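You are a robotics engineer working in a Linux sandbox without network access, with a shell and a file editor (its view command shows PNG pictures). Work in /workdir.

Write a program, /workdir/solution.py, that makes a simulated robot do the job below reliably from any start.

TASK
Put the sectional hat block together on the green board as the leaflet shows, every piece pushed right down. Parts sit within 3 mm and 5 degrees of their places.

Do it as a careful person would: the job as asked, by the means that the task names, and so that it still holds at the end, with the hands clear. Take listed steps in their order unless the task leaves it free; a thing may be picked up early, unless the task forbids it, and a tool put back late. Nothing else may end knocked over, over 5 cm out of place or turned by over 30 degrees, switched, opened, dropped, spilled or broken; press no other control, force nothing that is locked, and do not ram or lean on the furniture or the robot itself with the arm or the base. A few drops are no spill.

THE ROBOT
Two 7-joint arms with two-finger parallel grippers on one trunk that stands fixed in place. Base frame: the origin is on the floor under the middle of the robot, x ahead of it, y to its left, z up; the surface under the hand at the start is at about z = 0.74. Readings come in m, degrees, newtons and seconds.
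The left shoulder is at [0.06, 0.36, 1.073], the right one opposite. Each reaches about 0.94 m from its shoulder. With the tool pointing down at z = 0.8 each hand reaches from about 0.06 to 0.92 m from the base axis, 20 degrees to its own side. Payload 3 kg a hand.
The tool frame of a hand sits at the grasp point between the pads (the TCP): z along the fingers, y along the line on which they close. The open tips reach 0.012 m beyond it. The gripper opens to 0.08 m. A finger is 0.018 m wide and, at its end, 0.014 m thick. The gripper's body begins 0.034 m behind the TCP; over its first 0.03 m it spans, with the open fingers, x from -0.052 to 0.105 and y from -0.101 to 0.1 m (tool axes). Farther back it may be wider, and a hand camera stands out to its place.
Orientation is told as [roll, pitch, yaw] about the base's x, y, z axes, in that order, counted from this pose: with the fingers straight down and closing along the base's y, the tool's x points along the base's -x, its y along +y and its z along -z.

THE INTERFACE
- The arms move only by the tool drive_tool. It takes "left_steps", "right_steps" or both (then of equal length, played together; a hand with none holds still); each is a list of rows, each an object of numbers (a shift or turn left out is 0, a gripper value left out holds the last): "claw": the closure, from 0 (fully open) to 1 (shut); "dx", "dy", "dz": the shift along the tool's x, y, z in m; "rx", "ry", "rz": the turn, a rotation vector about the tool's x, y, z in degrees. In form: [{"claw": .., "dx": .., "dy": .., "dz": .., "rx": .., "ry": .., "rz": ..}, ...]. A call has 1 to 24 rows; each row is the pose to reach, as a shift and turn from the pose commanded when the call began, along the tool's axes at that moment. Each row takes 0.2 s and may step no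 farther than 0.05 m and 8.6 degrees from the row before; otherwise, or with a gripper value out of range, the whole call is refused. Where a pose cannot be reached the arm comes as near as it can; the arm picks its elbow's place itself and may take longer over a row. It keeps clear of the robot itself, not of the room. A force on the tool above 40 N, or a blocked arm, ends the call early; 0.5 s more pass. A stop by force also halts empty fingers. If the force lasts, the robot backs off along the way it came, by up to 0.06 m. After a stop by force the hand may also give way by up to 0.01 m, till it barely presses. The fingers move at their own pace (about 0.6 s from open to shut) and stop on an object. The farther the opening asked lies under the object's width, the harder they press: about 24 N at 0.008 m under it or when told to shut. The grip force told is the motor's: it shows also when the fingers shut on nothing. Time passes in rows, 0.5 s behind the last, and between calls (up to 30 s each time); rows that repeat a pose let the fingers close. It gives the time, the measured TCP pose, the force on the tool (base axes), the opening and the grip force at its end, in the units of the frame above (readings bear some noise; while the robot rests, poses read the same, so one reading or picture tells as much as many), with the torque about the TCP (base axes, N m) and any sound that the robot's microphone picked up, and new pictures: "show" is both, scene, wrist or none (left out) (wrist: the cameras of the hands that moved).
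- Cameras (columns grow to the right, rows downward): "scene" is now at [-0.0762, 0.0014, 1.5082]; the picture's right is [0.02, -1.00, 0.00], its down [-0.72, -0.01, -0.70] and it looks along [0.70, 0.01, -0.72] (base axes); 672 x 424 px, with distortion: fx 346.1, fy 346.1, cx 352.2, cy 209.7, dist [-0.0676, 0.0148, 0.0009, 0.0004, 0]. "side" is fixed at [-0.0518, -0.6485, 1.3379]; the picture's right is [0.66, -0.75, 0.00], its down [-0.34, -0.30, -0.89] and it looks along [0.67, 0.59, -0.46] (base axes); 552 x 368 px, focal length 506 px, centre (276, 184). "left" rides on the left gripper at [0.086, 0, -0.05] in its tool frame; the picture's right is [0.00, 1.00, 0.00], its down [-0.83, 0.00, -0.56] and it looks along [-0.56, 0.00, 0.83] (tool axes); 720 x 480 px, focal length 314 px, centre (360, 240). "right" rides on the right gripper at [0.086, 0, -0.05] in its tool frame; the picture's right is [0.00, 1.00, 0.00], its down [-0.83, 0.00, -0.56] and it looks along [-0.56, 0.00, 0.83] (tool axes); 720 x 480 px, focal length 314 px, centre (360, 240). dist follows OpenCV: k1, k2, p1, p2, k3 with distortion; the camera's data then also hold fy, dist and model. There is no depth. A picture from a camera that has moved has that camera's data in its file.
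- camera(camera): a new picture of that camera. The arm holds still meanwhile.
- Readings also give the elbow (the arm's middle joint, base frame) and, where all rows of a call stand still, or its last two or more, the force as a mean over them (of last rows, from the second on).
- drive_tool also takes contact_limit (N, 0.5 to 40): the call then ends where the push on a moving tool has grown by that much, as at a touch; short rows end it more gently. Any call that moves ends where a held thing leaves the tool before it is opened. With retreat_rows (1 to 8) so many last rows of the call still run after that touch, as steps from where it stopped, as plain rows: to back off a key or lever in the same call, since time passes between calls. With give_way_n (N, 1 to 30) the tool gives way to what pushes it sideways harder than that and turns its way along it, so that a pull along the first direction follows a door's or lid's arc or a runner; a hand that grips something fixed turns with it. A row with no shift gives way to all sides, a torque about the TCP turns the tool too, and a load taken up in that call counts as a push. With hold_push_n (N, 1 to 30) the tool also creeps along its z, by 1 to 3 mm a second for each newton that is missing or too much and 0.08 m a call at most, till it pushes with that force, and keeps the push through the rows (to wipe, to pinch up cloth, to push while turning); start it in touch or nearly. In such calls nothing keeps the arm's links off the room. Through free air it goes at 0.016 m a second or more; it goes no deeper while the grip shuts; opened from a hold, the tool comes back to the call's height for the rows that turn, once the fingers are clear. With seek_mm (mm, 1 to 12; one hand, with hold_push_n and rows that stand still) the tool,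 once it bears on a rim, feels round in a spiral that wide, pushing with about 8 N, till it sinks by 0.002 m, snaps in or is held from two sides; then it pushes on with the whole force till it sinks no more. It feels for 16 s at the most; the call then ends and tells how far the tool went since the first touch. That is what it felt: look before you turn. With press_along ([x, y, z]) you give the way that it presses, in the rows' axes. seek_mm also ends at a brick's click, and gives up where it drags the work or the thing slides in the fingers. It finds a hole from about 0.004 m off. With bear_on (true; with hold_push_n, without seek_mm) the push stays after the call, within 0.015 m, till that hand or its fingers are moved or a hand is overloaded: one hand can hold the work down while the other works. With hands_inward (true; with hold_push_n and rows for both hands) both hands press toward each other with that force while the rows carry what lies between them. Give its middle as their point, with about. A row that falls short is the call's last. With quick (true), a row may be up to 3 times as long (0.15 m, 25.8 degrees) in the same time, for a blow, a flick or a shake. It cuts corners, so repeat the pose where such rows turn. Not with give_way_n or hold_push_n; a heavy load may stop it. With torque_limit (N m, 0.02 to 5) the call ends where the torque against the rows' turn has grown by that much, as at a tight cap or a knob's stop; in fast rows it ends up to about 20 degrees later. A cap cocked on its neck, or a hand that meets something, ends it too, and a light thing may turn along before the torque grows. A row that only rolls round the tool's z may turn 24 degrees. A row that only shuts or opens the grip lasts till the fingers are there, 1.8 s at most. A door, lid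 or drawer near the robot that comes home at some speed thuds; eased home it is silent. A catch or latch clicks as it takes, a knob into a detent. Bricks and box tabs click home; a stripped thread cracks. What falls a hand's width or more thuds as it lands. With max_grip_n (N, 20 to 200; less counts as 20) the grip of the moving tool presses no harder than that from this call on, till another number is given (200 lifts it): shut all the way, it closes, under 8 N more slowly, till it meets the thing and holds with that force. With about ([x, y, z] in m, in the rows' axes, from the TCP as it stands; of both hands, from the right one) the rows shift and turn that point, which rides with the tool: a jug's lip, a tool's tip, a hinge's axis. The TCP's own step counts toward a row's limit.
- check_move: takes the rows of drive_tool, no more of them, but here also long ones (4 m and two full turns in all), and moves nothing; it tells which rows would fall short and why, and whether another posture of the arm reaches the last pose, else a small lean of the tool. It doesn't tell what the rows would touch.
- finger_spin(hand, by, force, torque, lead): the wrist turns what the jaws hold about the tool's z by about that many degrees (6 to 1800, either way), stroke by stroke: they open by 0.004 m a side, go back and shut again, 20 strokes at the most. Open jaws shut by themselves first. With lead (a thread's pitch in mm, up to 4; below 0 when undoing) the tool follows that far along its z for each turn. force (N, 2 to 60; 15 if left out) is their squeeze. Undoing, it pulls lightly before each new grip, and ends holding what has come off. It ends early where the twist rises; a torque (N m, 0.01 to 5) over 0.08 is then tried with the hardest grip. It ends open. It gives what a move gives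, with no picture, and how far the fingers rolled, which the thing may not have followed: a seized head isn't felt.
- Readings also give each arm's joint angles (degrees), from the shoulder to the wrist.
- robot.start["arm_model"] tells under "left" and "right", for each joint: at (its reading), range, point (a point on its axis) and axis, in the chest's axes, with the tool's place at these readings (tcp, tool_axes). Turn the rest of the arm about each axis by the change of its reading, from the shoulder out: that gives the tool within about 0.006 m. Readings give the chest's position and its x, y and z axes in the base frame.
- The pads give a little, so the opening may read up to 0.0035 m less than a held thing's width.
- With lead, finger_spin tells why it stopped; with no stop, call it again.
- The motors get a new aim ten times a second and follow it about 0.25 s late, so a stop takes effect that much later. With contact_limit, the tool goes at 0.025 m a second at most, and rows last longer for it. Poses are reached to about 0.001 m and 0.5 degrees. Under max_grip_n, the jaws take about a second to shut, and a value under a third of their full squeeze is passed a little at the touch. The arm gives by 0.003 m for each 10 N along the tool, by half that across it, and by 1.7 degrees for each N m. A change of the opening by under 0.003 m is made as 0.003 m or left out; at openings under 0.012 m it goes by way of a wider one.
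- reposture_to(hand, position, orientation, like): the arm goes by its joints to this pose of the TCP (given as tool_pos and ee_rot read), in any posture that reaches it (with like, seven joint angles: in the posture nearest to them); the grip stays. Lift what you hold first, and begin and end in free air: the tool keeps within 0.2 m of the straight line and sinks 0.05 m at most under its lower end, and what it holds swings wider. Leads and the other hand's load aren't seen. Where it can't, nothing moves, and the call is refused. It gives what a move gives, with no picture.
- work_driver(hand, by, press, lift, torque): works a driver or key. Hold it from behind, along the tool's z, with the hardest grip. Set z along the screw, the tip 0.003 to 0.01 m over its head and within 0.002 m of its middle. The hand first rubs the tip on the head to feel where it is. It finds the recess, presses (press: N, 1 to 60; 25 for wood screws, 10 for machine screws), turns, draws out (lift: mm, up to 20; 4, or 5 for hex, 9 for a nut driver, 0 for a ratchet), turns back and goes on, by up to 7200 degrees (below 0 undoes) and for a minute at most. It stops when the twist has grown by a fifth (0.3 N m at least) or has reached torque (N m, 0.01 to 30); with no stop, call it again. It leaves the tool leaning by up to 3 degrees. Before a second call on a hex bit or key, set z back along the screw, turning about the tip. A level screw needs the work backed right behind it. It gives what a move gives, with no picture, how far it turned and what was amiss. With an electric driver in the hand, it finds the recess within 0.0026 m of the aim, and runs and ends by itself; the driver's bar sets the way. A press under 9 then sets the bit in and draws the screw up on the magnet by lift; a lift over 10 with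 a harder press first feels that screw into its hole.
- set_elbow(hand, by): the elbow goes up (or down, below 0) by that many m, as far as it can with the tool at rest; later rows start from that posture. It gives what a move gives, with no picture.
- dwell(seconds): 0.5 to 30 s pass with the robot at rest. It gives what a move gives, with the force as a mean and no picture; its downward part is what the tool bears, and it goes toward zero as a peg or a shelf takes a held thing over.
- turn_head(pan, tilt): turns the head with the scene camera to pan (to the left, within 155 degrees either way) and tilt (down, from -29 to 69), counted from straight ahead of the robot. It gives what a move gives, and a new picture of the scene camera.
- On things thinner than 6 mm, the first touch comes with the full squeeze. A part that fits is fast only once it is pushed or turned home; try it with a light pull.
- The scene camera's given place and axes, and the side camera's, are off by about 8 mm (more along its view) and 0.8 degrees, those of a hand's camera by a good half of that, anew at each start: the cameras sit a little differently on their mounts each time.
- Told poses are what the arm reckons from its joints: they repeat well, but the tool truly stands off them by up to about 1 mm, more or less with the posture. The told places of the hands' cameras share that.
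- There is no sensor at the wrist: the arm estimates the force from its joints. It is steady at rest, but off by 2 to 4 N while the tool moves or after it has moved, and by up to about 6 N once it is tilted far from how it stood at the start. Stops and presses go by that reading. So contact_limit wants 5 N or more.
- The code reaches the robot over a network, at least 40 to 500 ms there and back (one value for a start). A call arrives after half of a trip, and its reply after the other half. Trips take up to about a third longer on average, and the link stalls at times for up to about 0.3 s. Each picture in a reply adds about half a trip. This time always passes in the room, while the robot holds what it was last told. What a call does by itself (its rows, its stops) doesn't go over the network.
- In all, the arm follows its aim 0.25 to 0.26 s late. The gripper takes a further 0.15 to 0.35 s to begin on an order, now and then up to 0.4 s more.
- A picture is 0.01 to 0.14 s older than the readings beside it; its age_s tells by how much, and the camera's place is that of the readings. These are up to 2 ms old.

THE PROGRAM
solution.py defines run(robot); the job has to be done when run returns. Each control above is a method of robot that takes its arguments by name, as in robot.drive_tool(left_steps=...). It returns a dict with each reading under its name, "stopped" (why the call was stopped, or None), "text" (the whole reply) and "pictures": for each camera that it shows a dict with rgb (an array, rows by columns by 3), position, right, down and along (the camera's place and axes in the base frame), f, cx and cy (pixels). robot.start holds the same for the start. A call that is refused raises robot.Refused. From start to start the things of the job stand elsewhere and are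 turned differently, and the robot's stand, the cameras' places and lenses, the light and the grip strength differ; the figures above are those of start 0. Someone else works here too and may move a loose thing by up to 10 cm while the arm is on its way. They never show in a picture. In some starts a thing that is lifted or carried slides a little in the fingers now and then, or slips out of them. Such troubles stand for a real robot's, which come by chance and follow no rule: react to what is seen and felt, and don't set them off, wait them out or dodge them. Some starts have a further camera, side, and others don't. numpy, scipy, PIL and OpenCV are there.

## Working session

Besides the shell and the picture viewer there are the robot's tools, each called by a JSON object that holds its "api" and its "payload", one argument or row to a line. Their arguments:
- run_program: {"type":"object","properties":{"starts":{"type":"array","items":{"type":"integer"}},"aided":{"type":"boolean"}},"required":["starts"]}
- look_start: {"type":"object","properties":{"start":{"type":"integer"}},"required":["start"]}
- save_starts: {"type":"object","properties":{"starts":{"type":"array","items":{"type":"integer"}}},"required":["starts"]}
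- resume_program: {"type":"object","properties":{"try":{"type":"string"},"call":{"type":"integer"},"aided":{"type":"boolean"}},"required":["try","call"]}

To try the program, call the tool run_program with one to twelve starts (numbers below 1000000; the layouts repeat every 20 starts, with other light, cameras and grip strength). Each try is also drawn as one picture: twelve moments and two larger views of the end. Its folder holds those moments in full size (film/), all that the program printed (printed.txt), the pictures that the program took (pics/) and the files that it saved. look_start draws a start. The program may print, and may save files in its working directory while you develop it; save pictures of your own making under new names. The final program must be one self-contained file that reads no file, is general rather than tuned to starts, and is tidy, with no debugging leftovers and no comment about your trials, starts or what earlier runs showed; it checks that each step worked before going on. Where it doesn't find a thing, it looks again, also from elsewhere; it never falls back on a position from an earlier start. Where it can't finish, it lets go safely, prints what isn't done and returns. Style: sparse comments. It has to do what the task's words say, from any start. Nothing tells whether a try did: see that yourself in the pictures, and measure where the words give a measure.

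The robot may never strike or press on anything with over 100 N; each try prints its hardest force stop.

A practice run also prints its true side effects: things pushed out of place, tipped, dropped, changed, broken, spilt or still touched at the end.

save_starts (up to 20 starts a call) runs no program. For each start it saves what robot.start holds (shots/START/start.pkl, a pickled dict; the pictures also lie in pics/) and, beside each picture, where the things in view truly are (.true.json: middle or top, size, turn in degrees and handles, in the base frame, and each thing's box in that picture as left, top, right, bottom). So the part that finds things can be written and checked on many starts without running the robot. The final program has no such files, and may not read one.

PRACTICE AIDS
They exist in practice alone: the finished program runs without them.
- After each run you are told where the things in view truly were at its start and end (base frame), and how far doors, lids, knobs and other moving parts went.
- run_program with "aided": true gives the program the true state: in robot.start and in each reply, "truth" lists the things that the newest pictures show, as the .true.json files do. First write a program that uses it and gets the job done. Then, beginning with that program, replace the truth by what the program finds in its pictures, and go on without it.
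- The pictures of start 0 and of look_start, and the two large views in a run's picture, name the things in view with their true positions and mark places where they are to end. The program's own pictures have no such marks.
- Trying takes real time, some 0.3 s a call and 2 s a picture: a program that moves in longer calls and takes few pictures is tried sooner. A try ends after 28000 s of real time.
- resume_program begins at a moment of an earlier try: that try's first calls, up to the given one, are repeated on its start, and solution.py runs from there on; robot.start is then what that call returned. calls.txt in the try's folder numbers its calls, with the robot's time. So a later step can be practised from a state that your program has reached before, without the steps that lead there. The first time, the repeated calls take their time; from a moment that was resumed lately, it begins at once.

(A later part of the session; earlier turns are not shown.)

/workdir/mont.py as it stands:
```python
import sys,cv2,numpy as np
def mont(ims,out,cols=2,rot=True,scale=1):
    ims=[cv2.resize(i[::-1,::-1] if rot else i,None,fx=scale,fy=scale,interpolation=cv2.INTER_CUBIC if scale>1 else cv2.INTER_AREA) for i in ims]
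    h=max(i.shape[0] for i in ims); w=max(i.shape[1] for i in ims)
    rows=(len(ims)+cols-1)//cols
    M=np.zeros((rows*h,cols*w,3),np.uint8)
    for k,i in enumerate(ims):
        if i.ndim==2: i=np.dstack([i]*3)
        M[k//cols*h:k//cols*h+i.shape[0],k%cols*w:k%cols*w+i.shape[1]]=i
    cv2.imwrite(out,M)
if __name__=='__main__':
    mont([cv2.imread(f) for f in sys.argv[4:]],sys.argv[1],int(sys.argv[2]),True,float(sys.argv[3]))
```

```bash
cd /workdir && cat src/f_arm.py src/g_plan.py
```

```text
class Trouble(Exception):
    """A step did not work out."""


def finger_corners(opening):
    """Convex parts of both fingers, in the tool frame."""
    parts = []
    for side in (-1, 1):
        inner = opening / 2
        pad = box_corners((-0.009, 0.009), side * (inner + np.array([0, 0.014])), (-0.008, 0.012))
        root = box_corners((-0.0105, 0.0105), side * (inner + np.array([0.006, 0.026])), (-0.034,))
        parts += [pad, np.vstack([pad[pad[:, 2] < 0], root])]
    return parts


def hand_outline():
    """Points on the hand, and for each how it moves along the tool's y as the fingers open."""
    body = []
    for box in (((-0.028, 0.028), (-0.104, 0.104), (-0.1, -0.032)), ((-0.054, -0.028), (-0.07, 0.07), (-0.09, -0.04)),
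                ((0.03, 0.107), (-0.02, 0.02), (-0.085, -0.038)), ((-0.06, 0.06), (-0.06, 0.06), (-0.25, -0.1))):
        spacing = 0.011 if box[2][1] > -0.05 else 0.04
        xs, ys = (np.linspace(a, b, int((b - a) / spacing) + 2) for a, b in box[:2])
        body += [box_corners(xs, ys, box[2][1:]), box_corners(box[0], ys[::2], np.linspace(*box[2], 4)[:-1])]
    finger = np.vstack([box_corners((-0.009, 0, 0.009), (0, 0.007, 0.014), (0.012,))] + [
        box_corners((-0.01, 0.01), (inner, outer), (z,))
        for inner, outer, z in ((0, 0.015, -0.002), (0.002, 0.018, -0.014), (0.004, 0.022, -0.024))])
    points = np.vstack(body + [finger, finger * [1, -1, 1]])
    spread = np.zeros(len(points))
    spread[-2 * len(finger):] = np.repeat([0.5, -0.5], len(finger))
    return points, spread[:, None] * [0, 1, 0]


HAND_POINTS, HAND_SPREAD = hand_outline()


def hand_points(opening):
    return HAND_POINTS + np.asarray(opening)[..., None, None] * HAND_SPREAD


class Arm:
    def __init__(self, robot, side):
        self.robot, self.side = robot, side
        self.sign = 1 if side == "left" else -1
        self.mount = np.eye(4)
        self.balance = 1.0
        self.board = None
        self.load = None
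        self.read(robot.start)
        self.camera = inverse(self.pose) @ View(robot.start["pictures"][side]).told
        self.shoulder = np.add(robot.start["chest position"], robot.start["arm_model"][side]["point"][0])
        self.rest = shift(0.36, 0.48 * self.sign, 1.02) @ stance()

    def read(self, reply):
        roll, pitch, yaw = reply[self.side + "_ee_rot"]
        self.pose = self.aim = shift(*reply[self.side + "_tool_pos"]) @ stance(yaw, pitch, roll)
        self.force = np.array(reply[self.side + "_force"])
        self.opening = reply[self.side + "_opening"]
        self.joints = reply[self.side + "_joint angles"]
        self.reply = reply

    def strain(self, poses):
        """A cost that grows as the arm nears its full stretch or the end of its last joint."""
        axis = poses[..., :3, 2]
        back = self.shoulder - poses[..., :3, 3] + 0.207 * axis
        toward = unit(back - dots(back, axis)[..., None] * axis)
        stretch = np.linalg.norm(back - 0.088 * toward, axis=-1)
        spin = np.degrees(np.arctan2(dots(toward, poses[..., :3, 1]), dots(toward, poses[..., :3, 0])))
        spin = np.abs(wrap(spin + 45 * self.sign))
        cost = (np.maximum(stretch - 0.685, 0) / 0.012) ** 2 + (np.maximum(spin - 120, 0) / 16) ** 2
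        return np.where((stretch < 0.713) & (stretch > 0.17) & (spin < 152), cost, np.inf)

    def angles(self, pose):
        """Yaw, pitch and roll, with the yaw on the branch that the last joint can reach."""
        roll, pitch, yaw = Rotation.from_matrix((pose @ TOOL_DOWN)[:3, :3]).as_euler("xyz", degrees=True)
        x, y = pose[:2, 3] - self.shoulder[:2]
        middle = np.degrees(np.arctan2(y, x)) - 45 * self.sign
        return np.array([middle + wrap(yaw - middle), pitch, roll])

    def drive(self, poses, opening=None, **options):
        """Plays the poses as rows; tells whether they ran through without a stop."""
        for first in range(0, len(poses), 24):
            batch, back = poses[first:first + 24], inverse(self.aim)
            rows = [dict(zip(("dx", "dy", "dz", "rx", "ry", "rz"), untwist(back @ p).tolist())) for p in batch]
            if opening is not None:
                for row in rows:
                    row["claw"] = float(np.clip(1 - opening / 0.08, 0, 1))
            self.read(self.robot.drive_tool(**{self.side + "_steps": rows}, **options))
            if self.load and self.opening < min(0.003, self.load.width / 2):
                name, self.load = self.load.piece.shape.name, None
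                raise Trouble(f"the {name} slipped out of the fingers")
            if self.reply["stopped"] or not self.is_at(batch[-1]):
                break
            if self.is_at(batch[-1], 0.002, 1.0):
                self.aim = batch[-1] @ twist(0.3 * untwist(inverse(batch[-1]) @ self.pose))
        return not self.reply["stopped"]

    def line(self, start, goal, step):
        """Poses on the straight way to the goal, with a soft beginning and end."""
        first, last = (np.r_[p[:3, 3], self.angles(p)] for p in (start, goal))
        change = last - first
        count = int(max(np.linalg.norm(change[:3]) / step, np.linalg.norm(change[3:]) / 7)) + 1
        shares = np.r_[0.4, np.arange(1, count), count - 0.4, count] / count if count > 2 else np.arange(count) + 1.0
        return [shift(*x[:3]) @ stance(*x[3:]) for x in first + shares[:, None] / shares[-1] * change]

    def is_at(self, goal, within=0.005, degrees=2.0):
        return is_near(self.pose, goal, within, degrees)

    def move(self, goal, step=0.03, opening=None, **options):
        """Goes straight to the goal; tells whether it arrived."""
        for _ in range(3):
            if not self.drive(self.line(self.aim, goal, step), opening, **options):
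                return False
            if self.is_at(goal):
                return True
        return False

    def go(self, goal, step=0.03, opening=None, **options):
        if not self.move(goal, step, opening, **options):
            raise Trouble(f"the {self.side} hand did not get through: {self.reply['stopped'] or 'out of reach'}")

    def lift_elbow(self):
        """Long moves let the elbow wander sideways; this brings it back up."""
        x, y, _ = unit((self.pose[:3, 3] - 0.207 * self.pose[:3, 2] - self.shoulder) * [1, 1, 0])
        if abs(np.dot(self.reply[self.side + "_elbow"] - self.shoulder, [-y, x, 0])) > 0.06:
            self.read(self.robot.set_elbow(hand=self.side, by=0.3))

    def is_twisted(self):
        return abs(self.joints[2]) > 55

    def park(self, relief):
        """Goes to the resting place and takes the arm's natural posture there."""
        if not self.is_at(self.rest, 0.02, 10):
            try:
                self.travel(relief, self.rest)
            except Trouble:
                if self.pose[2, 3] < 0.9:
                    raise
        if abs(self.joints[2]) > 20 or not self.is_at(self.rest, 0.02, 10):
            self.read(self.robot.reposture_to(hand=self.side, position=self.rest[:3, 3].tolist(), orientation=[0, 0, 0],
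                                              like=[-20, -40, 0, 160, 0, 65, -20]))

    def rise(self, height):
        self.go(shift(z=height) @ self.aim, 0.015)

    def grip(self, opening):
        self.drive([self.aim] * 2, opening)

    def look(self):
        view = View(self.robot.camera(camera=self.side)["pictures"][self.side], self.mount, self.balance)
        view.tool = view.told @ inverse(self.camera)
        for corners in finger_corners(self.opening):
            grown = corners + 0.0015 * np.sign(corners - corners.mean(0))
            view.solids.append((hull_planes(grown), view.tool))
            cv2.fillConvexPoly(view.fingers, cv2.convexHull(view.project(apply(view.tool, grown)).astype(np.int32)), 1)
        return view

    def viewpoint(self, relief, target, distance, yaw, pitch):
        """A free and reachable tool pose, near the wished yaw and pitch, that looks at the target."""
        sight = np.array([-np.sin(np.radians(22)), 0, np.cos(np.radians(22))])
        offsets = np.array(list(product(range(-180, 180, 15), range(-30, 31, 10), (0, 0.05, 0.1))))
        poses = np.array([shift(*target) @ stance(yaw + a, pitch + b)
                          @ shift(*(-(distance + c) * sight - self.camera[:3, 3])) for a, b, c in offsets])
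        cost = ((offsets / [30, 12, 0.04]) ** 2).sum(1) + self.strain(poses)
        cost[(relief.clearance(poses, hand_points(0.08)) < 0.012) | (poses[:, 2, 3] < TABLE_Z + 0.11)] = np.inf
        return poses[cost.argmin()] if np.isfinite(cost.min()) else None

    def travel(self, relief, goal, opening=None):
        """Goes up as far as it must, across and down, by the lowest way that is free."""
        points = hand_points(0.08 if opening else self.opening)
        if self.load:
            points = np.vstack([points, apply(self.load.held, self.load.piece.shape.points)])
        ways = []
        for pull in (0, 0.05, 0.1, 0.2):
            stops = [self.pose.copy(), goal.copy()]
            if pull:
                stops[1:1] = [shift(x=-pull) @ self.pose, shift(x=-pull) @ goal]
            poses = np.array([self.pose] + [p for a, b in zip(stops, stops[1:]) for p in self.line(a, b, 0.01)])
            level = (poses[:, 2, 3] - relief.clearance(poses, points)).max() + 0.01
            for pose in (*stops, *poses):
                pose[2, 3] = max(pose[2, 3], level)
            blocked = np.isinf(self.strain(poses[1:])).mean()
            ways.append((max(level - goal[2, 3], 0) + 0.3 * pull + blocked, stops))
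        stops = min(ways, key=lambda way: way[0])[1]
        for k, stop in enumerate([*stops, goal]):
            if not self.is_at(stop, 0.002, 1.0):
                self.go(stop, 0.03, opening if k else None)
                self.lift_elbow()


class Relief:
    """Heights of all that stands on the table, widened by a few millimetres."""
    CELL = 0.002
    GRID = plane_grid((0.0, -0.9), (1.2, 0.9), 0.0, CELL)

    def __init__(self, board, pieces):
        ahead, aside, _ = np.moveaxis(self.GRID - board[:3, 3], -1, 0)
        # The leaflets stand behind the board: the left one leans back, the right one forward.
        foot = 0.156 - 0.1 * np.maximum(aside - 0.15, 0)
        rise = np.where((aside < -0.05) & (ahead > 0.19), 1.0, 2 * (ahead - foot))
        self.heights = (TABLE_Z + np.clip(rise, 0, 0.27)).astype(np.float32)
        length, width, thickness = BOARD_SIZE
        blocks = [(box_corners((-length / 2, length / 2), (-width / 2, width / 2), (-thickness, 0)), board)]
        blocks += [(box_corners((x - 0.004, x + 0.004), (y - 0.004, y + 0.004), (0, z)), board) for x, y, z in PEGS]
        holder = box_corners((-0.049, 0.049), (-0.046, 0.046), (-SLOT_FLOOR, 0.017))
        blocks += [(holder, piece.pose) for piece in pieces if piece.shape is SLIP and piece.stands()]
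        for corners, pose in blocks:
            self.add(corners, [hull_planes(corners)], pose)
        for piece in pieces:
            self.add(piece.shape.corners, piece.shape.solids, piece.pose)
        self.heights = cv2.dilate(self.heights, cv2.getStructuringElement(cv2.MORPH_ELLIPSE, (5, 5)))

    def cells(self, points):
        index = ((points[..., :2] - self.GRID[0, 0, :2]) / self.CELL + 0.5).astype(int)
        return np.clip(index, 0, np.array(self.heights.shape) - 1)

    def add(self, corners, solids, pose):
        cells = self.cells(apply(pose, corners))
        window = tuple(slice(a, b + 1) for a, b in zip(cells.min(0), cells.max(0)))
        for planes in solids:
            planes = planes @ inverse(pose)
            slope = np.where(np.abs(planes[:, 2]) < 1e-6, 1e-6, planes[:, 2])
            cut = -(self.GRID[window] @ planes[:, :3].T + planes[:, 3]) / slope
            top, bottom = cut[..., slope > 0].min(-1), cut[..., slope < 0].max(-1)
            self.heights[window] = np.maximum(self.heights[window], np.where(top > bottom, top, 0))

    def clearance(self, poses, points):
        """How far each pose could sink before one of its points touches something."""
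        world = points @ poses[..., :3, :3].swapaxes(-1, -2) + poses[..., None, :3, 3]
        cells = self.cells(world)
        return (world[..., 2] - self.heights[cells[..., 0], cells[..., 1]]).min(-1)


# grasp indexes the shape's grasps; seat is None where the piece is only set down on the table.
Plan = namedtuple("Plan", "cost arm piece grasp goal seat")
Load = namedtuple("Load", "piece held width")


def slip_way(goal, rock, early=0.012):
    """Poses in which a slip enters its gap edge first, which nudges the wedge to the middle, and then
    dips into the brim with one end (rock: 1 or -1) before the other. The table is in mm and degrees."""
    #       out  along  up  lean  rock
    table = [(7, 0, 81, 20, 0), (7, 0, 74.3, 20, 0), (0, 0, 71.8, 20, 0), (-0.5, 0, 69.5, 10, 0), (-0.4, 0, 66, 0, 0),
             (0, 0, 46, 0, 0), (0, -4, 30, 0, 7), (0, -4, 17, 0, 7), (0, 2, 17, 0, 7), (0, 2, 16, 0, 0),
             (0, 0, 1000 * early, 0, 0)]
    steps = [np.interp(np.linspace(0, 10, 31), range(11), column) for column in np.array(table).T]
    corner = shift(-0.003, 0.071 * rock)
    return [goal @ shift(out / 1000, rock * along / 1000, up / 1000) @ corner @ turn(-rock * dip, -lean) @ inverse(corner)
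            for out, along, up, lean, dip in zip(*steps)]


def pick_costs(arm, relief, shape, pose):
    """What each grasp costs on a piece that stands at the pose."""
    tools = pose @ shape.grasps
    cost = shape.costs + arm.strain(tools)
    usable = np.isfinite(cost)
    for shove, price in (((0, 0), np.inf), ((0.004, 0), 0.5), ((-0.004, 0), 0.5), ((0, 0.004), 0.5), ((0, -0.004), 0.5)):
        points = hand_points(shape.widths[usable] + 0.012) + (HAND_SPREAD[:, 1:2] == 0) * [*shove, 0]
        cost[usable] += np.where(relief.clearance(tools[usable], points) < 0.001, price, 0)
    return cost


def release_height(relief, tools, width):
    """How far above its place a piece has to be let go, for the hand to stay clear."""
    return np.maximum(0.001 - relief.clearance(tools, hand_points(width + 0.008)), 0)


def place_costs(arm, relief, shape, goal, drop):
    tools = goal @ shape.grasps
    cost = arm.strain(tools)
    if shape is SLIP:
        cost = np.min([arm.strain(np.array(slip_way(goal, rock))[::3, None] @ shape.grasps).max(0) for rock in (-1, 1)], 0)
    usable = np.isfinite(cost)
    early = release_height(relief, tools[usable], shape.widths[usable])
    cost[usable] += np.where(early > drop, np.inf, early / 0.005)
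    return cost
```

```bash
cd /workdir && cat src/h_job.py aid.py dbg.py
```

```text
class Job:
    def __init__(self, robot):
        self.robot = robot
        self.arms = [Arm(robot, "left"), Arm(robot, "right")]
        self.board = None
        self.pieces = []

    def relief(self, without=None):
        return Relief(self.board, [p for p in self.pieces if p is not without])

    def solids(self, without=None):
        return [solid for p in self.pieces if p is not without for solid in p.solids()]

    def seated(self):
        return [p for p in self.pieces if p.seat is not None]

    def open_seats(self, shape):
        return [seat for seat in shape.seats if all(p.shape is not shape or p.seat != seat for p in self.pieces)]

    def missing(self):
        """The kinds of the pieces whose places are not known, the most distinct first."""
        return [shape for shape in (END, LONG_BRIM, SHORT_BRIM, SIDE, SLIP, WEDGE)
                for _ in shape.seats[sum(p.shape is shape for p in self.pieces):]]

    def use(self, arm):
        """Clears the way for one arm."""
        for other in self.arms:
            if other is not arm or (other.is_twisted() and not other.load):
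                other.park(self.relief())

    def look_around(self, arm, target, distance, wishes):
        self.use(arm)
        relief, views = self.relief(), []
        for yaw, pitch in wishes:
            pose = arm.viewpoint(relief, target, distance, yaw * arm.sign, pitch)
            if pose is not None:
                arm.travel(relief, pose, 0.08)
                views.append(arm.look())
        return views

    def find_board(self):
        for arm in self.arms:
            arm.go(shift(z=max(0, 1.04 - arm.pose[2, 3])) @ arm.pose)
            arm.go(arm.rest)
        score, self.board = search_board(View(self.robot.camera(camera="scene")["pictures"]["scene"]), (0.35, -0.4), (0.9, 0.4))
        log("scene", round(score, 2), fmt(self.board))
        for arm in self.arms:
            views = self.look_around(arm, self.board[:3, 3], 0.3, [(0, 0)])
            score, self.board = search_board(views[0], self.board[:2, 3] - 0.08, self.board[:2, 3] + 0.08)
            views += self.look_around(arm, self.board[:3, 3], 0.25, [(0, -15), (-75, 10), (-150, 12)])
            arm.mount, arm.board, share = calibrate(views, self.board)
            self.board, arm.balance = arm.board, table_tint(views, arm.board)
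            log(arm.side, mm(untwist(arm.mount)), fmt(arm.board), round(score, 2), round(share, 2))
            self.survey(arm)

    def survey(self, arm, tumbled=False):
        views = []
        for aside, wishes in ((0.28, [(-150, 15), (-75, 15), (0, 15)]), (0.44, [(45, 5), (-30, 20), (-105, 15)])):
            views += self.look_around(arm, self.board[:3, 3] + [-0.05, aside * arm.sign, 0.03], 0.32, wishes)
        self.detect(views, self.board[:2, 3] + [-0.05, 0.36 * arm.sign], 0.3, tumbled)

    def scan(self, place):
        """Searches the surroundings of a place."""
        arm = min(self.arms, key=lambda arm: np.linalg.norm(arm.shoulder[:2] - place))
        wishes = [(45, 10), (-30, 20), (-100, 20), (-165, 15), (-60, -20)]
        self.detect(self.look_around(arm, np.r_[place, TABLE_Z + 0.03], 0.3, wishes), place, 0.22, True)

    def detect(self, views, middle, reach, tumbled):
        """Forgets loose pieces that have left their places, and finds the missing ones."""
        if len(views) < 3:
            return
        for piece in [p for p in self.pieces if p.seat is None and np.abs(p.pose[:2, 3] - middle).max() < reach]:
            core = apply(piece.pose, piece.shape.core)
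            if sum(view.contains(view.project(core), 40) for view in views) >= 3:
                if fit_piece(piece.shape, piece.pose, views, FLAT, (0.003, 0.002), self.solids(piece))[1] < 0.45:
                    log("  forget", piece.shape.name, fmt(piece.pose))
                    self.pieces.remove(piece)
        hull = Hull(views, middle - reach, middle + reach)
        for piece in self.pieces:
            hull.erase(piece)
        for shape in self.missing():
            pose, support = locate(shape, hull, views, upright_stands(shape), FLAT, self.solids())
            if support > 0.5:
                self.pieces.append(Piece(shape, pose))
                hull.erase(self.pieces[-1])
                self.found(self.pieces[-1], support, views)

    def plan_seating(self, piece, seat, relief, bare):
        """The cheapest way for one hand to take the piece straight to the seat."""
        shape, plans = piece.shape, []
        for arm in self.arms:
            taking = pick_costs(arm, relief, shape, piece.pose)
            for flip in (0, 180) if shape is WEDGE else (0,):
                goal = seat_pose(arm.board, shape, seat + flip)
                cost = taking + place_costs(arm, bare, shape, goal, shape.drop)
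                plans.append(Plan(cost.min(), arm, piece, cost.argmin(), goal, seat))
        return min(plans, key=lambda plan: plan.cost)

    def free_spots(self, shape, relief):
        """Poses on the bare table in which the piece has room around it."""
        reach = np.linalg.norm(shape.corners[:, :2], axis=1).max() + 0.02
        disc = plane_grid((-reach, -reach), (reach + 0.001, reach + 0.001), 0.001, 0.008).reshape(-1, 3)
        disc = disc[np.linalg.norm(disc[:, :2], axis=1) <= reach]
        spots = [shift(x, y, TABLE_Z) for x in np.arange(0.36, 0.7, 0.02) for y in np.arange(-0.4, 0.41, 0.04)]
        spots = [spot for spot in spots if relief.clearance(spot, disc) > 0]
        wishes = [self.board[:3, 3] + [-0.22, y, 0] for y in (0, -0.15, 0.15)]
        return [min(spots, key=lambda spot: np.linalg.norm(spot[:3, 3] - wish)) @ turn(z=yaw)
                for wish in wishes if spots for yaw in range(0, 360, 30)]

    def plan_detour(self, piece, seat, relief, bare):
        """The cheapest way to set the piece down where a new grip takes it to the seat."""
        shape, plans = piece.shape, [Plan(np.inf, *[None] * 5)]
        taking = [pick_costs(arm, relief, shape, piece.pose) for arm in self.arms]
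        placing = [place_costs(arm, bare, shape, seat_pose(arm.board, shape, seat), shape.drop) for arm in self.arms]
        for spot in self.free_spots(shape, bare):
            there = [pick_costs(arm, bare, shape, spot) for arm in self.arms]
            onward = np.add(there, placing).min()
            for arm, cost in zip(self.arms, np.add(taking, there) - shape.costs):
                plans.append(Plan(cost.min() + onward + 5, arm, piece, cost.argmin(), spot, None))
        return min(plans, key=lambda plan: plan.cost)

    def plan(self, shape):
        loose = [p for p in self.pieces if p.shape is shape and p.seat is None]
        seats, relief, plans = self.open_seats(shape), self.relief(), {}
        for piece in loose:
            bare = self.relief(piece)
            for seat in seats:
                plan = self.plan_seating(piece, seat, relief, bare)
                if plan.cost > 5 and shape is not SLIP:
                    plan = min(plan, self.plan_detour(piece, seat, relief, bare), key=lambda p: p.cost)
                plans[piece, seat] = plan
        pairings = [[plans[pair] for pair in zip(loose, order)] for order in permutations(seats)]
        pairing = min(pairings, key=lambda pairing: sum(min(plan.cost, 50) for plan in pairing))
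        pairing = [plan for plan in pairing if np.isfinite(plan.cost)]
        if not pairing:
            raise Trouble(f"no {shape.name} is where a hand can take it")
        return min(pairing, key=lambda plan: (plan.piece.stands(), plan.cost))

    def pick(self, arm, piece, grasp):
        shape, width = piece.shape, piece.shape.widths[grasp]
        tool, others = shape.grasps[grasp], self.solids(piece)
        self.use(arm)
        relief = self.relief()
        above = 0.01 - relief.clearance(piece.pose @ tool, hand_points(np.array([0, 0.03, 0.06, 0.08]))).min()
        arm.travel(relief, shift(z=above + 0.08) @ piece.pose @ tool, 0.08)
        spread, views, pose = FLAT if piece.stands() else FREE, [], piece.pose
        for height in (0.08, 0.005):
            arm.go(shift(z=above + height) @ pose @ tool)
            views.append(arm.look())
            pose, _ = fit_piece(shape, piece.pose, views, spread, (0.005, 0.003, 0.0015, 0.001), others)
            _, support = fit_piece(shape, pose, views[-1:], FLAT, (0.002, 0.001), others)
            log("  pre", mm(untwist(inverse(piece.pose) @ pose)), round(support, 2))
            if support < 0.42:
                raise Trouble(f"the {shape.name} is no longer in its place")
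        piece.pose = pose
        arm.go(shift(z=above) @ pose @ tool, opening=width + 0.012)
        arm.grip(width + 0.012)
        arm.go(pose @ tool, 0.005, contact_limit=12)
        arm.grip(0)
        if abs(arm.opening - width) > 0.003:
            raise Trouble(f"the fingers did not close on the {shape.name}")
        view = arm.look()
        pose, support = fit_piece(shape, pose, [view], (0.0007, 0.003, 0.0007, 0.7, 0.5, 3), (0.003, 0.002, 0.001, 0.001),
                                  others, view.tool)
        log("  shut", mm(untwist(inverse(piece.pose) @ pose)), round(support, 2), arm.opening)
        arm.load = Load(piece, inverse(view.tool) @ pose, arm.opening)

    def refit_load(self, arm):
        """Looks how the piece sits in the fingers now, for it may have slid or swung between the pads."""
        piece, held, width = arm.load
        view = arm.look()
        pose, support = fit_piece(piece.shape, view.tool @ held, [view], (0.0007, 0.0004, 0.0007, 0.7, 1.5, 0.7),
                                  (0.002, 0.001, 0.001), frame=view.tool)
        fits = [fit_piece(piece.shape, view.tool @ shift(x, 0, z) @ turn(y=angle) @ held, [view],
                          (0.004, 0.0005, 0.004, 1, 4, 1), (0.005, 0.003, 0.002, 0.001), frame=view.tool)
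                for x, z, angle in product((-0.008, 0, 0.008), (0, 0.008), range(-24, 25, 8))]
        other, better = max(fits, key=lambda found: found[1])
        log("  held", mm(untwist(inverse(view.tool) @ pose @ inverse(held))), round(support, 2),
            mm(untwist(inverse(view.tool) @ other @ inverse(held))), round(better, 2), "SLID" * int(better > support + 0.08))
        arm.load = Load(piece, inverse(view.tool) @ (other if better > support + 0.08 else pose), width)
        self.check_held(arm, view)
        return view

    def line_up(self, plan, hover):
        """Brings the piece to the hovering pose by sight; returns its goal as the last picture shows it."""
        arm, goal = plan.arm, plan.goal
        for _ in range(3):
            view = self.refit_load(arm)
            if plan.seat is not None:
                board, support = fit_board(arm.board, [view], (0.001, 0.001, 0.0003, 0.05, 0.05, 0.3), (0.003, 0.002, 0.001),
                                           self.seated(), Piece(plan.piece.shape, view.tool @ arm.load.held).solids())
                log("  board", mm(untwist(inverse(arm.board) @ board)), round(support, 2))
                goal = board @ inverse(arm.board) @ plan.goal if support > 0.3 else plan.goal
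            tool = goal @ hover @ inverse(arm.load.held)
            aligned = arm.is_at(tool, 0.003, 2.5)
            arm.go(tool)
            if aligned:
                break
        return goal

    def lower(self, plan, relief, goal, hover, attempt):
        """Lowers the piece into its place; tells whether it went down."""
        arm, shape, grip = plan.arm, plan.piece.shape, inverse(plan.arm.load.held)
        early = release_height(relief, goal @ grip, arm.load.width)
        if shape is SLIP and plan.seat is not None:
            ways = sorted((slip_way(goal, rock, early) for rock in (-1, 1)), key=lambda way: arm.strain(way @ grip).sum())
            way = ways[attempt % 2 if np.isfinite(arm.strain(ways[1] @ grip).sum()) else 0]
            arm.go(way[0] @ grip, 0.01)
        else:
            out, level = hover[0, 3], shape.entry[1]
            stops = [hover[:3, 3]] + [(out, 0, level), (0, 0, level)] * int(out != 0) + [(0, 0, early or -0.001)]
            way = [goal @ shift(*point) for point in polyline(stops, 24)]

        def is_down():
            error = untwist(inverse(goal) @ arm.pose @ arm.load.held)
            log("  down early %.1f" % (early * 1e3), mm(error), st(arm))
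            return error[2] < min(early + 0.004, shape.drop + 0.003)

        arm.drive([pose @ grip for pose in way], contact_limit=15)
        if attempt and shape is not SLIP and not is_down():
            arm.drive([arm.aim] * 2, hold_push_n=10, seek_mm=2 + 2 * attempt, press_along=(-arm.aim[2, :3]).tolist())
        return is_down()

    def deliver(self, plan):
        arm, piece, goal, shape = plan.arm, plan.piece, plan.goal, plan.piece.shape
        relief = self.relief(piece)
        above = 0.01 - relief.clearance(goal, shape.points)
        if plan.seat is not None and shape is WEDGE:
            above = CROWN_HEIGHT + 0.008
        above = max(above, release_height(relief, goal @ inverse(arm.load.held), arm.load.width) + 0.01)
        hover = shift(0.0 if plan.seat is None else shape.entry[0], 0, above)
        arm.travel(relief, goal @ hover @ inverse(arm.load.held))
        for attempt in range(4):
            goal = self.line_up(plan, hover)
            if self.lower(plan, relief, goal, hover, attempt):
                break
            arm.rise(above + goal[2, 3] - (arm.pose @ arm.load.held)[2, 3])
        else:
            raise Trouble(f"the {shape.name} did not go down")
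        width, arm.load = arm.load.width, None
        arm.grip(width + {WEDGE: 0.0012, SLIP: 0.003}.get(shape, 0.008))
        if shape is WEDGE and plan.seat is None:
            arm.grip(width + 0.008)
        piece.pose, piece.seat = plan.goal, plan.seat
        arm.rise(max(0.024 + goal[2, 3] + shape.height - arm.pose[2, 3], 0.01))

    def press(self, arm, piece):
        """Pushes the piece down with the closed fingertips; tells how far it still stands proud."""
        shape = piece.shape
        x = {LONG_BRIM: 0.0945, SHORT_BRIM: 0.1085, END: 0.052, SIDE: 0.044}.get(shape, shape.radius)
        spot = arm.board @ turn(z=piece.seat) @ shift(x, 0, shape.height)
        yaw, relief = arm.angles(arm.pose)[0], self.relief()
        offsets = np.array(list(product(range(-180, 180, 15), range(-36, 37, 6))))
        tools = np.array([shift(*spot[:3, 3]) @ shift(z=0.009 * abs(np.sin(np.radians(b)))) @ stance(yaw + a, b)
                          @ shift(z=-0.012) for a, b in offsets])
        cost = ((offsets / [120, 12]) ** 2).sum(1) + arm.strain(tools)
        cost[relief.clearance(tools, HAND_POINTS[HAND_POINTS[:, 2] < 0]) < 0.003] = np.inf
        if np.isinf(cost.min()):
            raise Trouble(f"the {shape.name} is out of reach")
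        tool = tools[cost.argmin()]
        arm.travel(relief, shift(z=0.026) @ tool)
        arm.grip(0)
        arm.move(shift(z=-0.003) @ tool, 0.004, contact_limit=15)
        proud = arm.pose[2, 3] - tool[2, 3]
        log("  press", offsets[cost.argmin()], round(proud * 1e3, 1), st(arm))
        if proud > 0.002:
            arm.drive([arm.aim] * 15, hold_push_n=25)
            proud = arm.pose[2, 3] - tool[2, 3]
            log("  push", round(proud * 1e3, 1), st(arm))
        arm.rise(0.025)
        return proud

    def inspect(self, arm, piece):
        """Tells whether the pictures show the piece in its seat."""
        yaw = arm.angles(arm.pose)[0] * arm.sign
        views = self.look_around(arm, apply(piece.pose, piece.shape.core), 0.2, [(yaw, 10)])
        pose, support = fit_piece(piece.shape, piece.pose, views, (0.002, 0.002, 0.0003, 0.1, 0.1, 2), (0.003, 0.002, 0.001),
                                  self.solids(piece))
        log("  inspect", mm(untwist(inverse(piece.pose) @ pose)), round(support, 2))
        self.check_seated(piece, views)
        return True

    def recover(self, plan):
        """Frees the hands and finds out anew where things are."""
        for arm in self.arms:
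            if arm.load:
                return False
        if plan:
            arm, piece = plan.arm, plan.piece
            place = (piece.pose if piece.seat is not None else arm.pose)[:2, 3]
            self.pieces.remove(piece)
            if arm.opening > 0.003:
                arm.grip(min(arm.opening + 0.01, 0.08))
            arm.rise(max(TABLE_Z + 0.13 - arm.pose[2, 3], 0.02))
            self.scan(place)
        for arm in self.arms:
            if self.missing() or not plan:
                self.survey(arm, True)
        return not self.missing()

    def build(self):
        self.find_board()
        for shape in LEAFLET_ORDER:
            troubles = 0
            while self.open_seats(shape):
                plan = None
                try:
                    plan = self.plan(shape)
                    self.describe(plan)
                    self.pick(plan.arm, plan.piece, plan.grasp)
                    self.deliver(plan)
                    if plan.seat is not None:
                        if self.press(plan.arm, plan.piece) > 0.0025 or not self.inspect(plan.arm, plan.piece):
                            raise Trouble(f"the {shape.name} is not down in its place")
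                except Trouble as trouble:
                    troubles += 1
                    log("TROUBLE", trouble)
                    if not self.recover(plan) or troubles > 3:
                        return
        self.use(None)
def near_truth(views,shape,pose,d=.03):
    T=[t for v in views for t in (v.truth or []) if t['name']==shape.name]
    T=[t for t in T if np.linalg.norm(np.array(t['centre'])-apply(pose,[0,0,shape.height/2]))<d]
    return min(T,key=lambda t:np.linalg.norm(np.array(t['centre'])-apply(pose,[0,0,shape.height/2]))) if T else None
def terr(t,shape,pose):
    if t is None: return 'none'
    return 'd %s yaw %.1f tilt %s/%.1f'%(((apply(pose,[0,0,shape.height/2])-t['centre'])*1e3).round(1).tolist(),wrap(yaw_of(pose)-t['yaw']-OFF[shape.name],180 if shape is WEDGE else 360),t['tilt'],tilt_of(pose))
def found(self,piece,support,views): log('  found',piece.shape.name,fmt(piece.pose),round(support,2),terr(near_truth(views,piece.shape,piece.pose),piece.shape,piece.pose))
def check_held(self,arm,view):
    p=view.tool@arm.load.held;sh=arm.load.piece.shape
    if view.truth: log('    truth',terr(near_truth([view],sh,p),sh,p))
def check_seated(self,piece,views):
    if views and views[0].truth: log('    seated truth',terr(near_truth(views,piece.shape,piece.pose),piece.shape,piece.pose))
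Job.found,Job.check_held,Job.check_seated=found,check_held,check_seated
def run(robot):
    t=time.process_time()
    try:
        JOB.append(Job(Proxy(robot)));JOB[0].build()
    finally:
        pickle.dump(SHOTS,open('shots.pkl','wb'));log('cpu',time.process_time()-t,'seated',len(JOB[0].seated()))


import pickle, time
OFF={'long brim piece':90,'short brim piece':0,'crown end piece':0,'crown side piece':90,'crown wedge':90,'sizing slip':0}
SH={s.name:s for s in LEAFLET_ORDER}
def truth_pose(t): return flat_pose(t['centre'][0],t['centre'][1],t['foot_top_z'][0],t['yaw']+OFF[t['name']])
def fmt(p):
    u=untwist(inverse(flat_pose(*p[:3,3],yaw_of(p)))@p)
    return '(%.1f %.1f %.1f) yaw %.1f tilt %.1f %.1f'%(*(p[:3,3]*1000),yaw_of(p),u[3],u[4])
def mm(u): return np.round(np.array(u)*[1e3,1e3,1e3,1,1,1],1).tolist()
SHOTS=[];CALLS=[0];JL=open('joints.txt','w')
LOG=open('log.txt','w')
def log(*a): print('[%d]'%CALLS[0],*a,file=LOG,flush=True)
class Proxy:
    def __init__(s,robot): s.r=robot;s.start=robot.start;s.Refused=robot.Refused;s.last=None
    def __getattr__(s,name):
        def f(**kw):
            CALLS[0]+=1;s.last=getattr(s.r,name)(**kw)
            for side in ('left','right'):
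                if side+'_steps' in kw or kw.get('hand')==side:
                    JL.write('%d %s %s %s %s %s el %s\n'%(CALLS[0],name[:5],side[0],[round(x*1e3) for x in s.last[side+'_tool_pos']],[round(x) for x in s.last[side+'_ee_rot']],[round(x) for x in s.last[side+'_joint angles']],[round(x*1e3) for x in s.last[side+'_elbow']]));JL.flush()
                    for l in s.last['text'].split('\n'):
                        if l.startswith(side+' hand'): log('   short:',l[:200])
            if s.last['stopped']: log('   stop:',s.last['stopped'][:150])
            snd=[l for l in s.last['text'].split('\n') if not l.startswith(('left','right','chest','head','time','stop','taken'))]
            if snd: log('   text:',str(snd)[:300])
            return s.last
        return f
def st(arm):
    r=arm.reply
    return 'F %s open %.1f t %.0f'%(r[arm.side+'_force'],arm.opening*1000,r['time_s'])
_look=Arm.look
def look(arm):
    import sys
    v=_look(arm);v.truth=arm.robot.last.get('truth');f=sys._getframe(1)
    tag=f.f_code.co_name
    if tag=='look_around': tag=f.f_back.f_code.co_name
    SHOTS.append(dict(call=CALLS[0],tag=tag,side=arm.side,mount=arm.mount,balance=arm.balance,tool=v.tool,opening=arm.opening,truth=v.truth,board=arm.board,
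       load=arm.load and (arm.load.piece.shape.name,arm.load.held),pieces=[(p.shape.name,p.pose,p.seat) for p in JOB[0].pieces]))
    return v
Arm.look=look
JOB=[]
def describe(self,plan):
    G=plan.piece.shape.grasps[plan.grasp];r,p,y=Rotation.from_matrix((G@TOOL_DOWN)[:3,:3]).as_euler('xyz',degrees=True)
    log('==',plan.piece.shape.name,'seat',plan.seat,plan.arm.side,'cost %.1f'%plan.cost,'G',(G[:3,3]*1e3).round().tolist(),'yaw %.0f pitch %.0f'%(y,p),'from',fmt(plan.piece.pose)[:32])
Job.describe=describe
_go=Arm.go
def go(arm,goal,*a,**k):
    try: _go(arm,goal,*a,**k)
    except Trouble:
        log('   go failed: at',(arm.pose[:3,3]*1e3).round().tolist(),arm.angles(arm.pose).round().tolist(),'goal',(goal[:3,3]*1e3).round().tolist(),arm.angles(goal).round().tolist(),'strain',arm.strain(arm.pose).round(1),arm.strain(goal).round(1),arm.reply[arm.side+'_joint angles']);raise
Arm.go=go
```

```bash
cd /workdir && cat dev.py t15.py t_plan.py show.py; ls runs; ls runs/016_start4 | head; tail -25 runs/016_start4/log.txt
```

```text
import glob,pickle,time,json
exec(''.join(open(f).read() for f in sorted(glob.glob('/workdir/src/*.py'))))
exec(open('/workdir/dbg.py').read())
from mont import mont
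def load_view(run,s):
    base=s['file'][:-4]
    j=json.load(open(base+'.json'));j['rgb']=cv2.imread(base+'.png')[...,::-1]
    v=View(j,s['mount'],s.get('balance',1.0));v.tool=s['tool'];v.truth=s['truth'];v.meta=s
    for c in finger_corners(s['opening']): v.solids.append((hull_planes(c+0.0015*np.sign(c-c.mean(0))),v.tool))
    v.fingers=finger_mask(v,s['opening'])
    return v
def finger_mask(v,o):
    M=np.zeros(v.rgb.shape[:2],np.uint8)
    for c in finger_corners(o):
        cv2.fillConvexPoly(M,cv2.convexHull(v.project(apply(v.tool,c+.003*np.sign(c-c.mean(0)))).round().astype(np.int32)),1)
    return M
def shots(run):
    S=pickle.load(open(run+'/shots.pkl','rb'))
    F=[f for f in glob.glob(run+'/pics/*.png') if f.endswith(('left.png','right.png')) and '/000_' not in f]
    F.sort(key=lambda f:int(f.split('/')[-1].split('_')[0]))
    for s,f in zip(S,F[len(F)-len(S):] if len(F)>len(S) else F): s['file']=f
    S=[s for s in S if 'file' in s]
    if 'balance' not in S[0]:
        for side in ('left','right'):
            b=[q['board'] for q in S if q['side']==side and q['board'] is not None]
            if not b: continue
            bal=table_tint([load_view(0,s) for s in S if s['side']==side and s['tag']=='find_board'],b[0])
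            for s in S:
                if s['side']==side: s['balance']=bal
    return S
def R(n,st='*'): return glob.glob('/workdir/runs/%03d_start%s'%(n,st))[0]
def log(*a): print(*a)
def draw(view,items,scale=2,gamma=0.8):
    im=(255*np.clip(view.rgb[...,::-1]/255,0,1)**gamma).astype(np.uint8)
    im=cv2.resize(im,None,fx=scale,fy=scale,interpolation=cv2.INTER_CUBIC)
    for shape,pose in items:
        if shape is None: P=apply(pose,LINE_POINTS)
        elif isinstance(shape,np.ndarray): P=apply(pose,shape)
        else: P=apply(pose,shape.points[vis(shape,apply(inverse(pose),view.pose[:3,3]))])
        for u in (view.project(P)+.5)*scale-.5:
            cv2.circle(im,tuple(np.round(u*16).astype(int)),12,(255,255,0),-1,cv2.LINE_AA,4)
    return im
def all_truth(S):
    T={}
    for s in S:
        for t in s['truth'] or []:
            if t['name'] in SH and not any(t['name']==u['name'] and np.linalg.norm(np.subtract(t['centre'],u['centre']))<.01 for u in T.values()): T[len(T)]=t
    return [Piece(SH[t['name']],truth_pose(t)) for t in T.values()]
def label_image(v,pieces):
    L=np.full(v.rgb.shape[:2],255,np.uint8)
    for k in np.argsort([-np.linalg.norm(p.pose[:3,3]-v.pose[:3,3]) for p in pieces]):
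        p=pieces[k]
        if ((p.pose[:3,3]-v.pose[:3,3])@v.pose[:3,2])<.05: continue
        for part in (brim_parts(p.shape.rings.shape[1]//2) if len(p.shape.solids)>1 else [slice(None)]):
            px=v.project(apply(p.pose,p.shape.rings[:,part].reshape(-1,3)))
            cv2.fillConvexPoly(L,cv2.convexHull(px.round().astype(np.int32)),int(k))
    for c in finger_corners(v.meta['opening']):
        px=v.project(apply(v.tool,c+.003*np.sign(c-c.mean(0))));cv2.fillConvexPoly(L,cv2.convexHull(px.round().astype(np.int32)),254)
    return L

def vis(shape,eye):
    r=shape.visible(eye);return r[0] if isinstance(r,tuple) else r
exec(open('dev.py').read())
import sys
TUM=sys.argv[1]=='t'
for st_ in sys.argv[2:]:
  S=shots(R(15,st_));T=all_truth(S)
  V=[load_view(0,s) for s in S if s['tag']=='survey']
  b=V[0].meta['board'][:3,3];t=time.time();P=[];out=[]
  for side,sg in (('left',1),('right',-1)):
    W=[v for v in V if v.meta['side']==side]
    H=Hull(W,(b[0]-.3,min(b[1]+sg*.1,b[1]+sg*.65)),(b[0]+.2,max(b[1]+sg*.1,b[1]+sg*.65)))
    for sh in (END,LONG_BRIM,SHORT_BRIM,SIDE,SLIP,WEDGE):
        for k in range(len(sh.seats)-sum(p.shape is sh for p in P) if not TUM or ('brim' in sh.name)==(sg>0) else 0):
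            p,su=locate(sh,H,W,TUM,[x for q in P for x in q.solids()])
            if su<.5:
                if su>.25: out.append('[no %s %.2f]'%(sh.name[:9],su))
                break
            P.append(Piece(sh,p));H.erase(P[-1])
            tt=[q for q in T if q.shape is sh and np.linalg.norm(q.pose[:3,3]-p[:3,3])<.015]
            e=untwist(inverse(tt[0].pose)@p) if tt else None
            ok=tt and np.linalg.norm(e[:2])<.003 and tilt_of(p)<3 and abs(wrap(e[5],180 if sh is WEDGE else 360))<2.5
            out.append('%.2f'%su+('' if ok else ' BAD %s %s'%(sh.name,e is not None and mm(e))))
  print(st_,len(P),' '.join(out),'t',round(time.time()-t,1),flush=True)
exec(open('dev.py').read())
import sys
BO={0:(.69,.02),3:(.69,.02),7:(.69,.02),12:(.69,.02),13:(.69,.02),1:(.59,-.03),4:(.59,-.03),2:(.64,-.13),10:(.64,-.13),5:(.59,-.08),14:(.59,-.08),16:(.59,-.08),6:(.64,.07),8:(.59,.02),9:(.69,.07),11:(.69,-.03),17:(.69,-.03),15:(.74,.02),18:(.64,.02),19:(.69,-.08)}
class Rob: pass
for s in map(int,sys.argv[1:]):
    r=Rob();r.start=pickle.load(open(f'shots/{s}/start.pkl','rb'))
    job=Job(r);job.board=flat_pose(BO[s][0]+.002,BO[s][1],.758,0)
    for a in job.arms:a.board=job.board
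    T={}
    for f in glob.glob(f'shots/{s}/pics/*.true.json'):
        j=json.load(open(f)); j=j if isinstance(j,list) else j.get('things',j)
        for t in j:
            if t['name'] in SH: T[(t['name'],tuple(t['centre']))]=t
    job.pieces=[Piece(SH[t['name']],truth_pose(t)) for t in T.values()]
    t0=time.time();print('--- start',s,BO[s],len(job.pieces))
    for shape in LEAFLET_ORDER:
        while sum(p.shape is shape and p.seat is not None for p in job.pieces)<len(shape.seats):
            try: plan=job.plan(shape)
            except Trouble as e:
                print('FAIL',e)
                job.pieces=[p for p in job.pieces if p.shape is not shape]+[Piece(shape,seat_pose(job.board,shape,q),q) for q in shape.seats];continue
            early=release_height(job.relief(plan.piece),plan.goal@shape.grasps[plan.grasp],shape.widths[plan.grasp])
            if plan.cost>3.5 or plan.seat is None: print('early %4.1f'%(early*1e3),end=' ');job.describe(plan)
            plan.piece.pose,plan.piece.seat=plan.goal,plan.seat
    print('time %.0f'%(time.time()-t0))
exec(open('/workdir/dev.py').read())
import sys
# show.py RUN START call... (prefix o for overlays, e.g. o120)
S=shots(R(int(sys.argv[1]),sys.argv[2]));ims=[]
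for a in sys.argv[3:]:
    for s in S:
        if s['call']==int(a.lstrip('o')):
            v=load_view(0,s);it=[]
            if a[0]=='o':
                if s['load']: it.append((SH[s['load'][0]],v.tool@s['load'][1]))
                else: it+=[(SH[a],b) for a,b,c in s['pieces']]
            ims.append(draw(v,it,1.25 if len(sys.argv)<8 else .85))
            if v.truth and s['load']:
                p=v.tool@s['load'][1];print(a,fmt(p),[(t['centre'],t['yaw'],t['tilt'],t['foot_top_z']) for t in v.truth if t['name']==s['load'][0] and np.linalg.norm(np.array(t['centre'])-p[:3,3])<.1])
mont(ims,'/workdir/tmp/m.png',2 if len(ims)<5 else 3,True,1)
002_start0
003_start0
004_start1
005_start1
006_start1
007_start1
008_start1
009_start15
010_start15
011_start1
012_start1
013_start1
014_start1
014_start2
014_start3
014_start4
014_start5
014_start6
015_start20
015_start22
015_start24
015_start26
015_start27
015_start29
015_start30
015_start33
015_start34
015_start35
015_start37
015_start39
016_start2
016_start4
016_start5
016_start6
016_start7
016_start8
017_start5
018_start4
019_start5
020_start4
021_start0
calls.txt
film
film.png
joints.txt
log.txt
pics
printed.txt
shots.pkl
solution.py
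[47]   found crown side piece (669.8 -446.1 740.2) yaw -1.8 tilt 0.0 -0.0 0.73 d [-1.2, -1.1, 0.7] yaw -0.8 tilt 0/0.0
[47]   found crown side piece (661.6 -229.5 739.9) yaw -14.3 tilt 0.0 -0.0 0.74 d [-0.4, -1.5, 0.4] yaw 0.7 tilt 0/0.0
[47]   found sizing slip (540.6 -437.5 745.2) yaw -114.8 tilt -0.0 0.0 0.61 d [-1.4, -0.5, 0.7] yaw -0.8 tilt 0/0.0
[47]   found sizing slip (525.9 -470.1 745.0) yaw -114.8 tilt -0.0 0.0 0.56 d [-1.1, -0.1, 0.5] yaw -0.8 tilt 0/0.0
[47]   found crown wedge (661.8 -366.3 739.9) yaw -73.5 tilt 0.0 0.0 0.67 d [-0.2, -1.3, 0.3] yaw 0.5 tilt 0/0.0
[47] == long brim piece seat 180 left cost 0.2 G [10.0, 11.0, 16.0] yaw 95 pitch 0 from (608.6 163.3 739.9) yaw 89.4 til
[52]   pre [-0.4, -0.9, -0.2, 0.0, 0.0, 0.2] 0.89
[54]   pre [-0.4, -0.5, -0.6, 0.0, -0.0, 0.2] 0.79
[59]   shut [0.2, -0.1, 0.3, 0.1, 0.2, -0.7] 0.71 0.0398
[63]   held [0.1, 0.0, -0.1, -0.1, 0.1, 0.2] 0.74 [0.0, 0.0, 0.0, -0.2, 0.0, 0.2] 0.73 
[63]     truth d [1.3, 0.4, -0.5] yaw -0.4 tilt 0/0.4
[63]   board [0.3, -0.1, -0.2, 0.0, 0.0, 0.0] 0.88
[65]   down early 0.0 [-0.8, 0.4, 0.1, -0.2, 0.1, -0.1] F [4.8, -1.2, 0.9] open 39.8 t 147
[70]   press [0 0] 0.4 F [-1.6, 2.8, 6.6] open 0.0 t 156
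[73]   inspect [-0.7, -0.1, -0.1, -0.0, -0.0, 0.0] 0.82
[73]     seated truth d [-0.8, 0.4, -0.1] yaw -0.2 tilt 0/0.0
[73] == long brim piece seat 0 left cost 5.4 G [-2.0, -54.0, 18.0] yaw -116 pitch 18 from (586.3 342.6 739.8) yaw 91.8 til
[76]   pre [0.6, 0.0, -0.2, -0.0, -0.0, 0.1] 0.91
[78]   pre [0.6, 0.1, -0.6, 0.0, -0.0, 0.1] 0.78
[83]   shut [1.1, -0.3, -0.1, -0.0, 0.4, 0.4] 0.71 0.0411
[85]    short: left hand out of reach, approached as far as the arm can: row 1
[86]    stop: stopped in row 6 (left hand): the held thing left the tool; the commanded pose is now the measured one
[86]    go failed: at [651.0, 205.0, 806.0] [-53.0, 18.0, -0.0] goal [675.0, -83.0, 806.0] [-116.0, 18.0, 0.0] strain 0.0 0.0 [24.9, 40.1, -8.7, 99.4, -5.9, 56.0, -31.9]
[86] TROUBLE the long brim piece slipped out of the fingers
[122] cpu 43.548467611 seated 1
```

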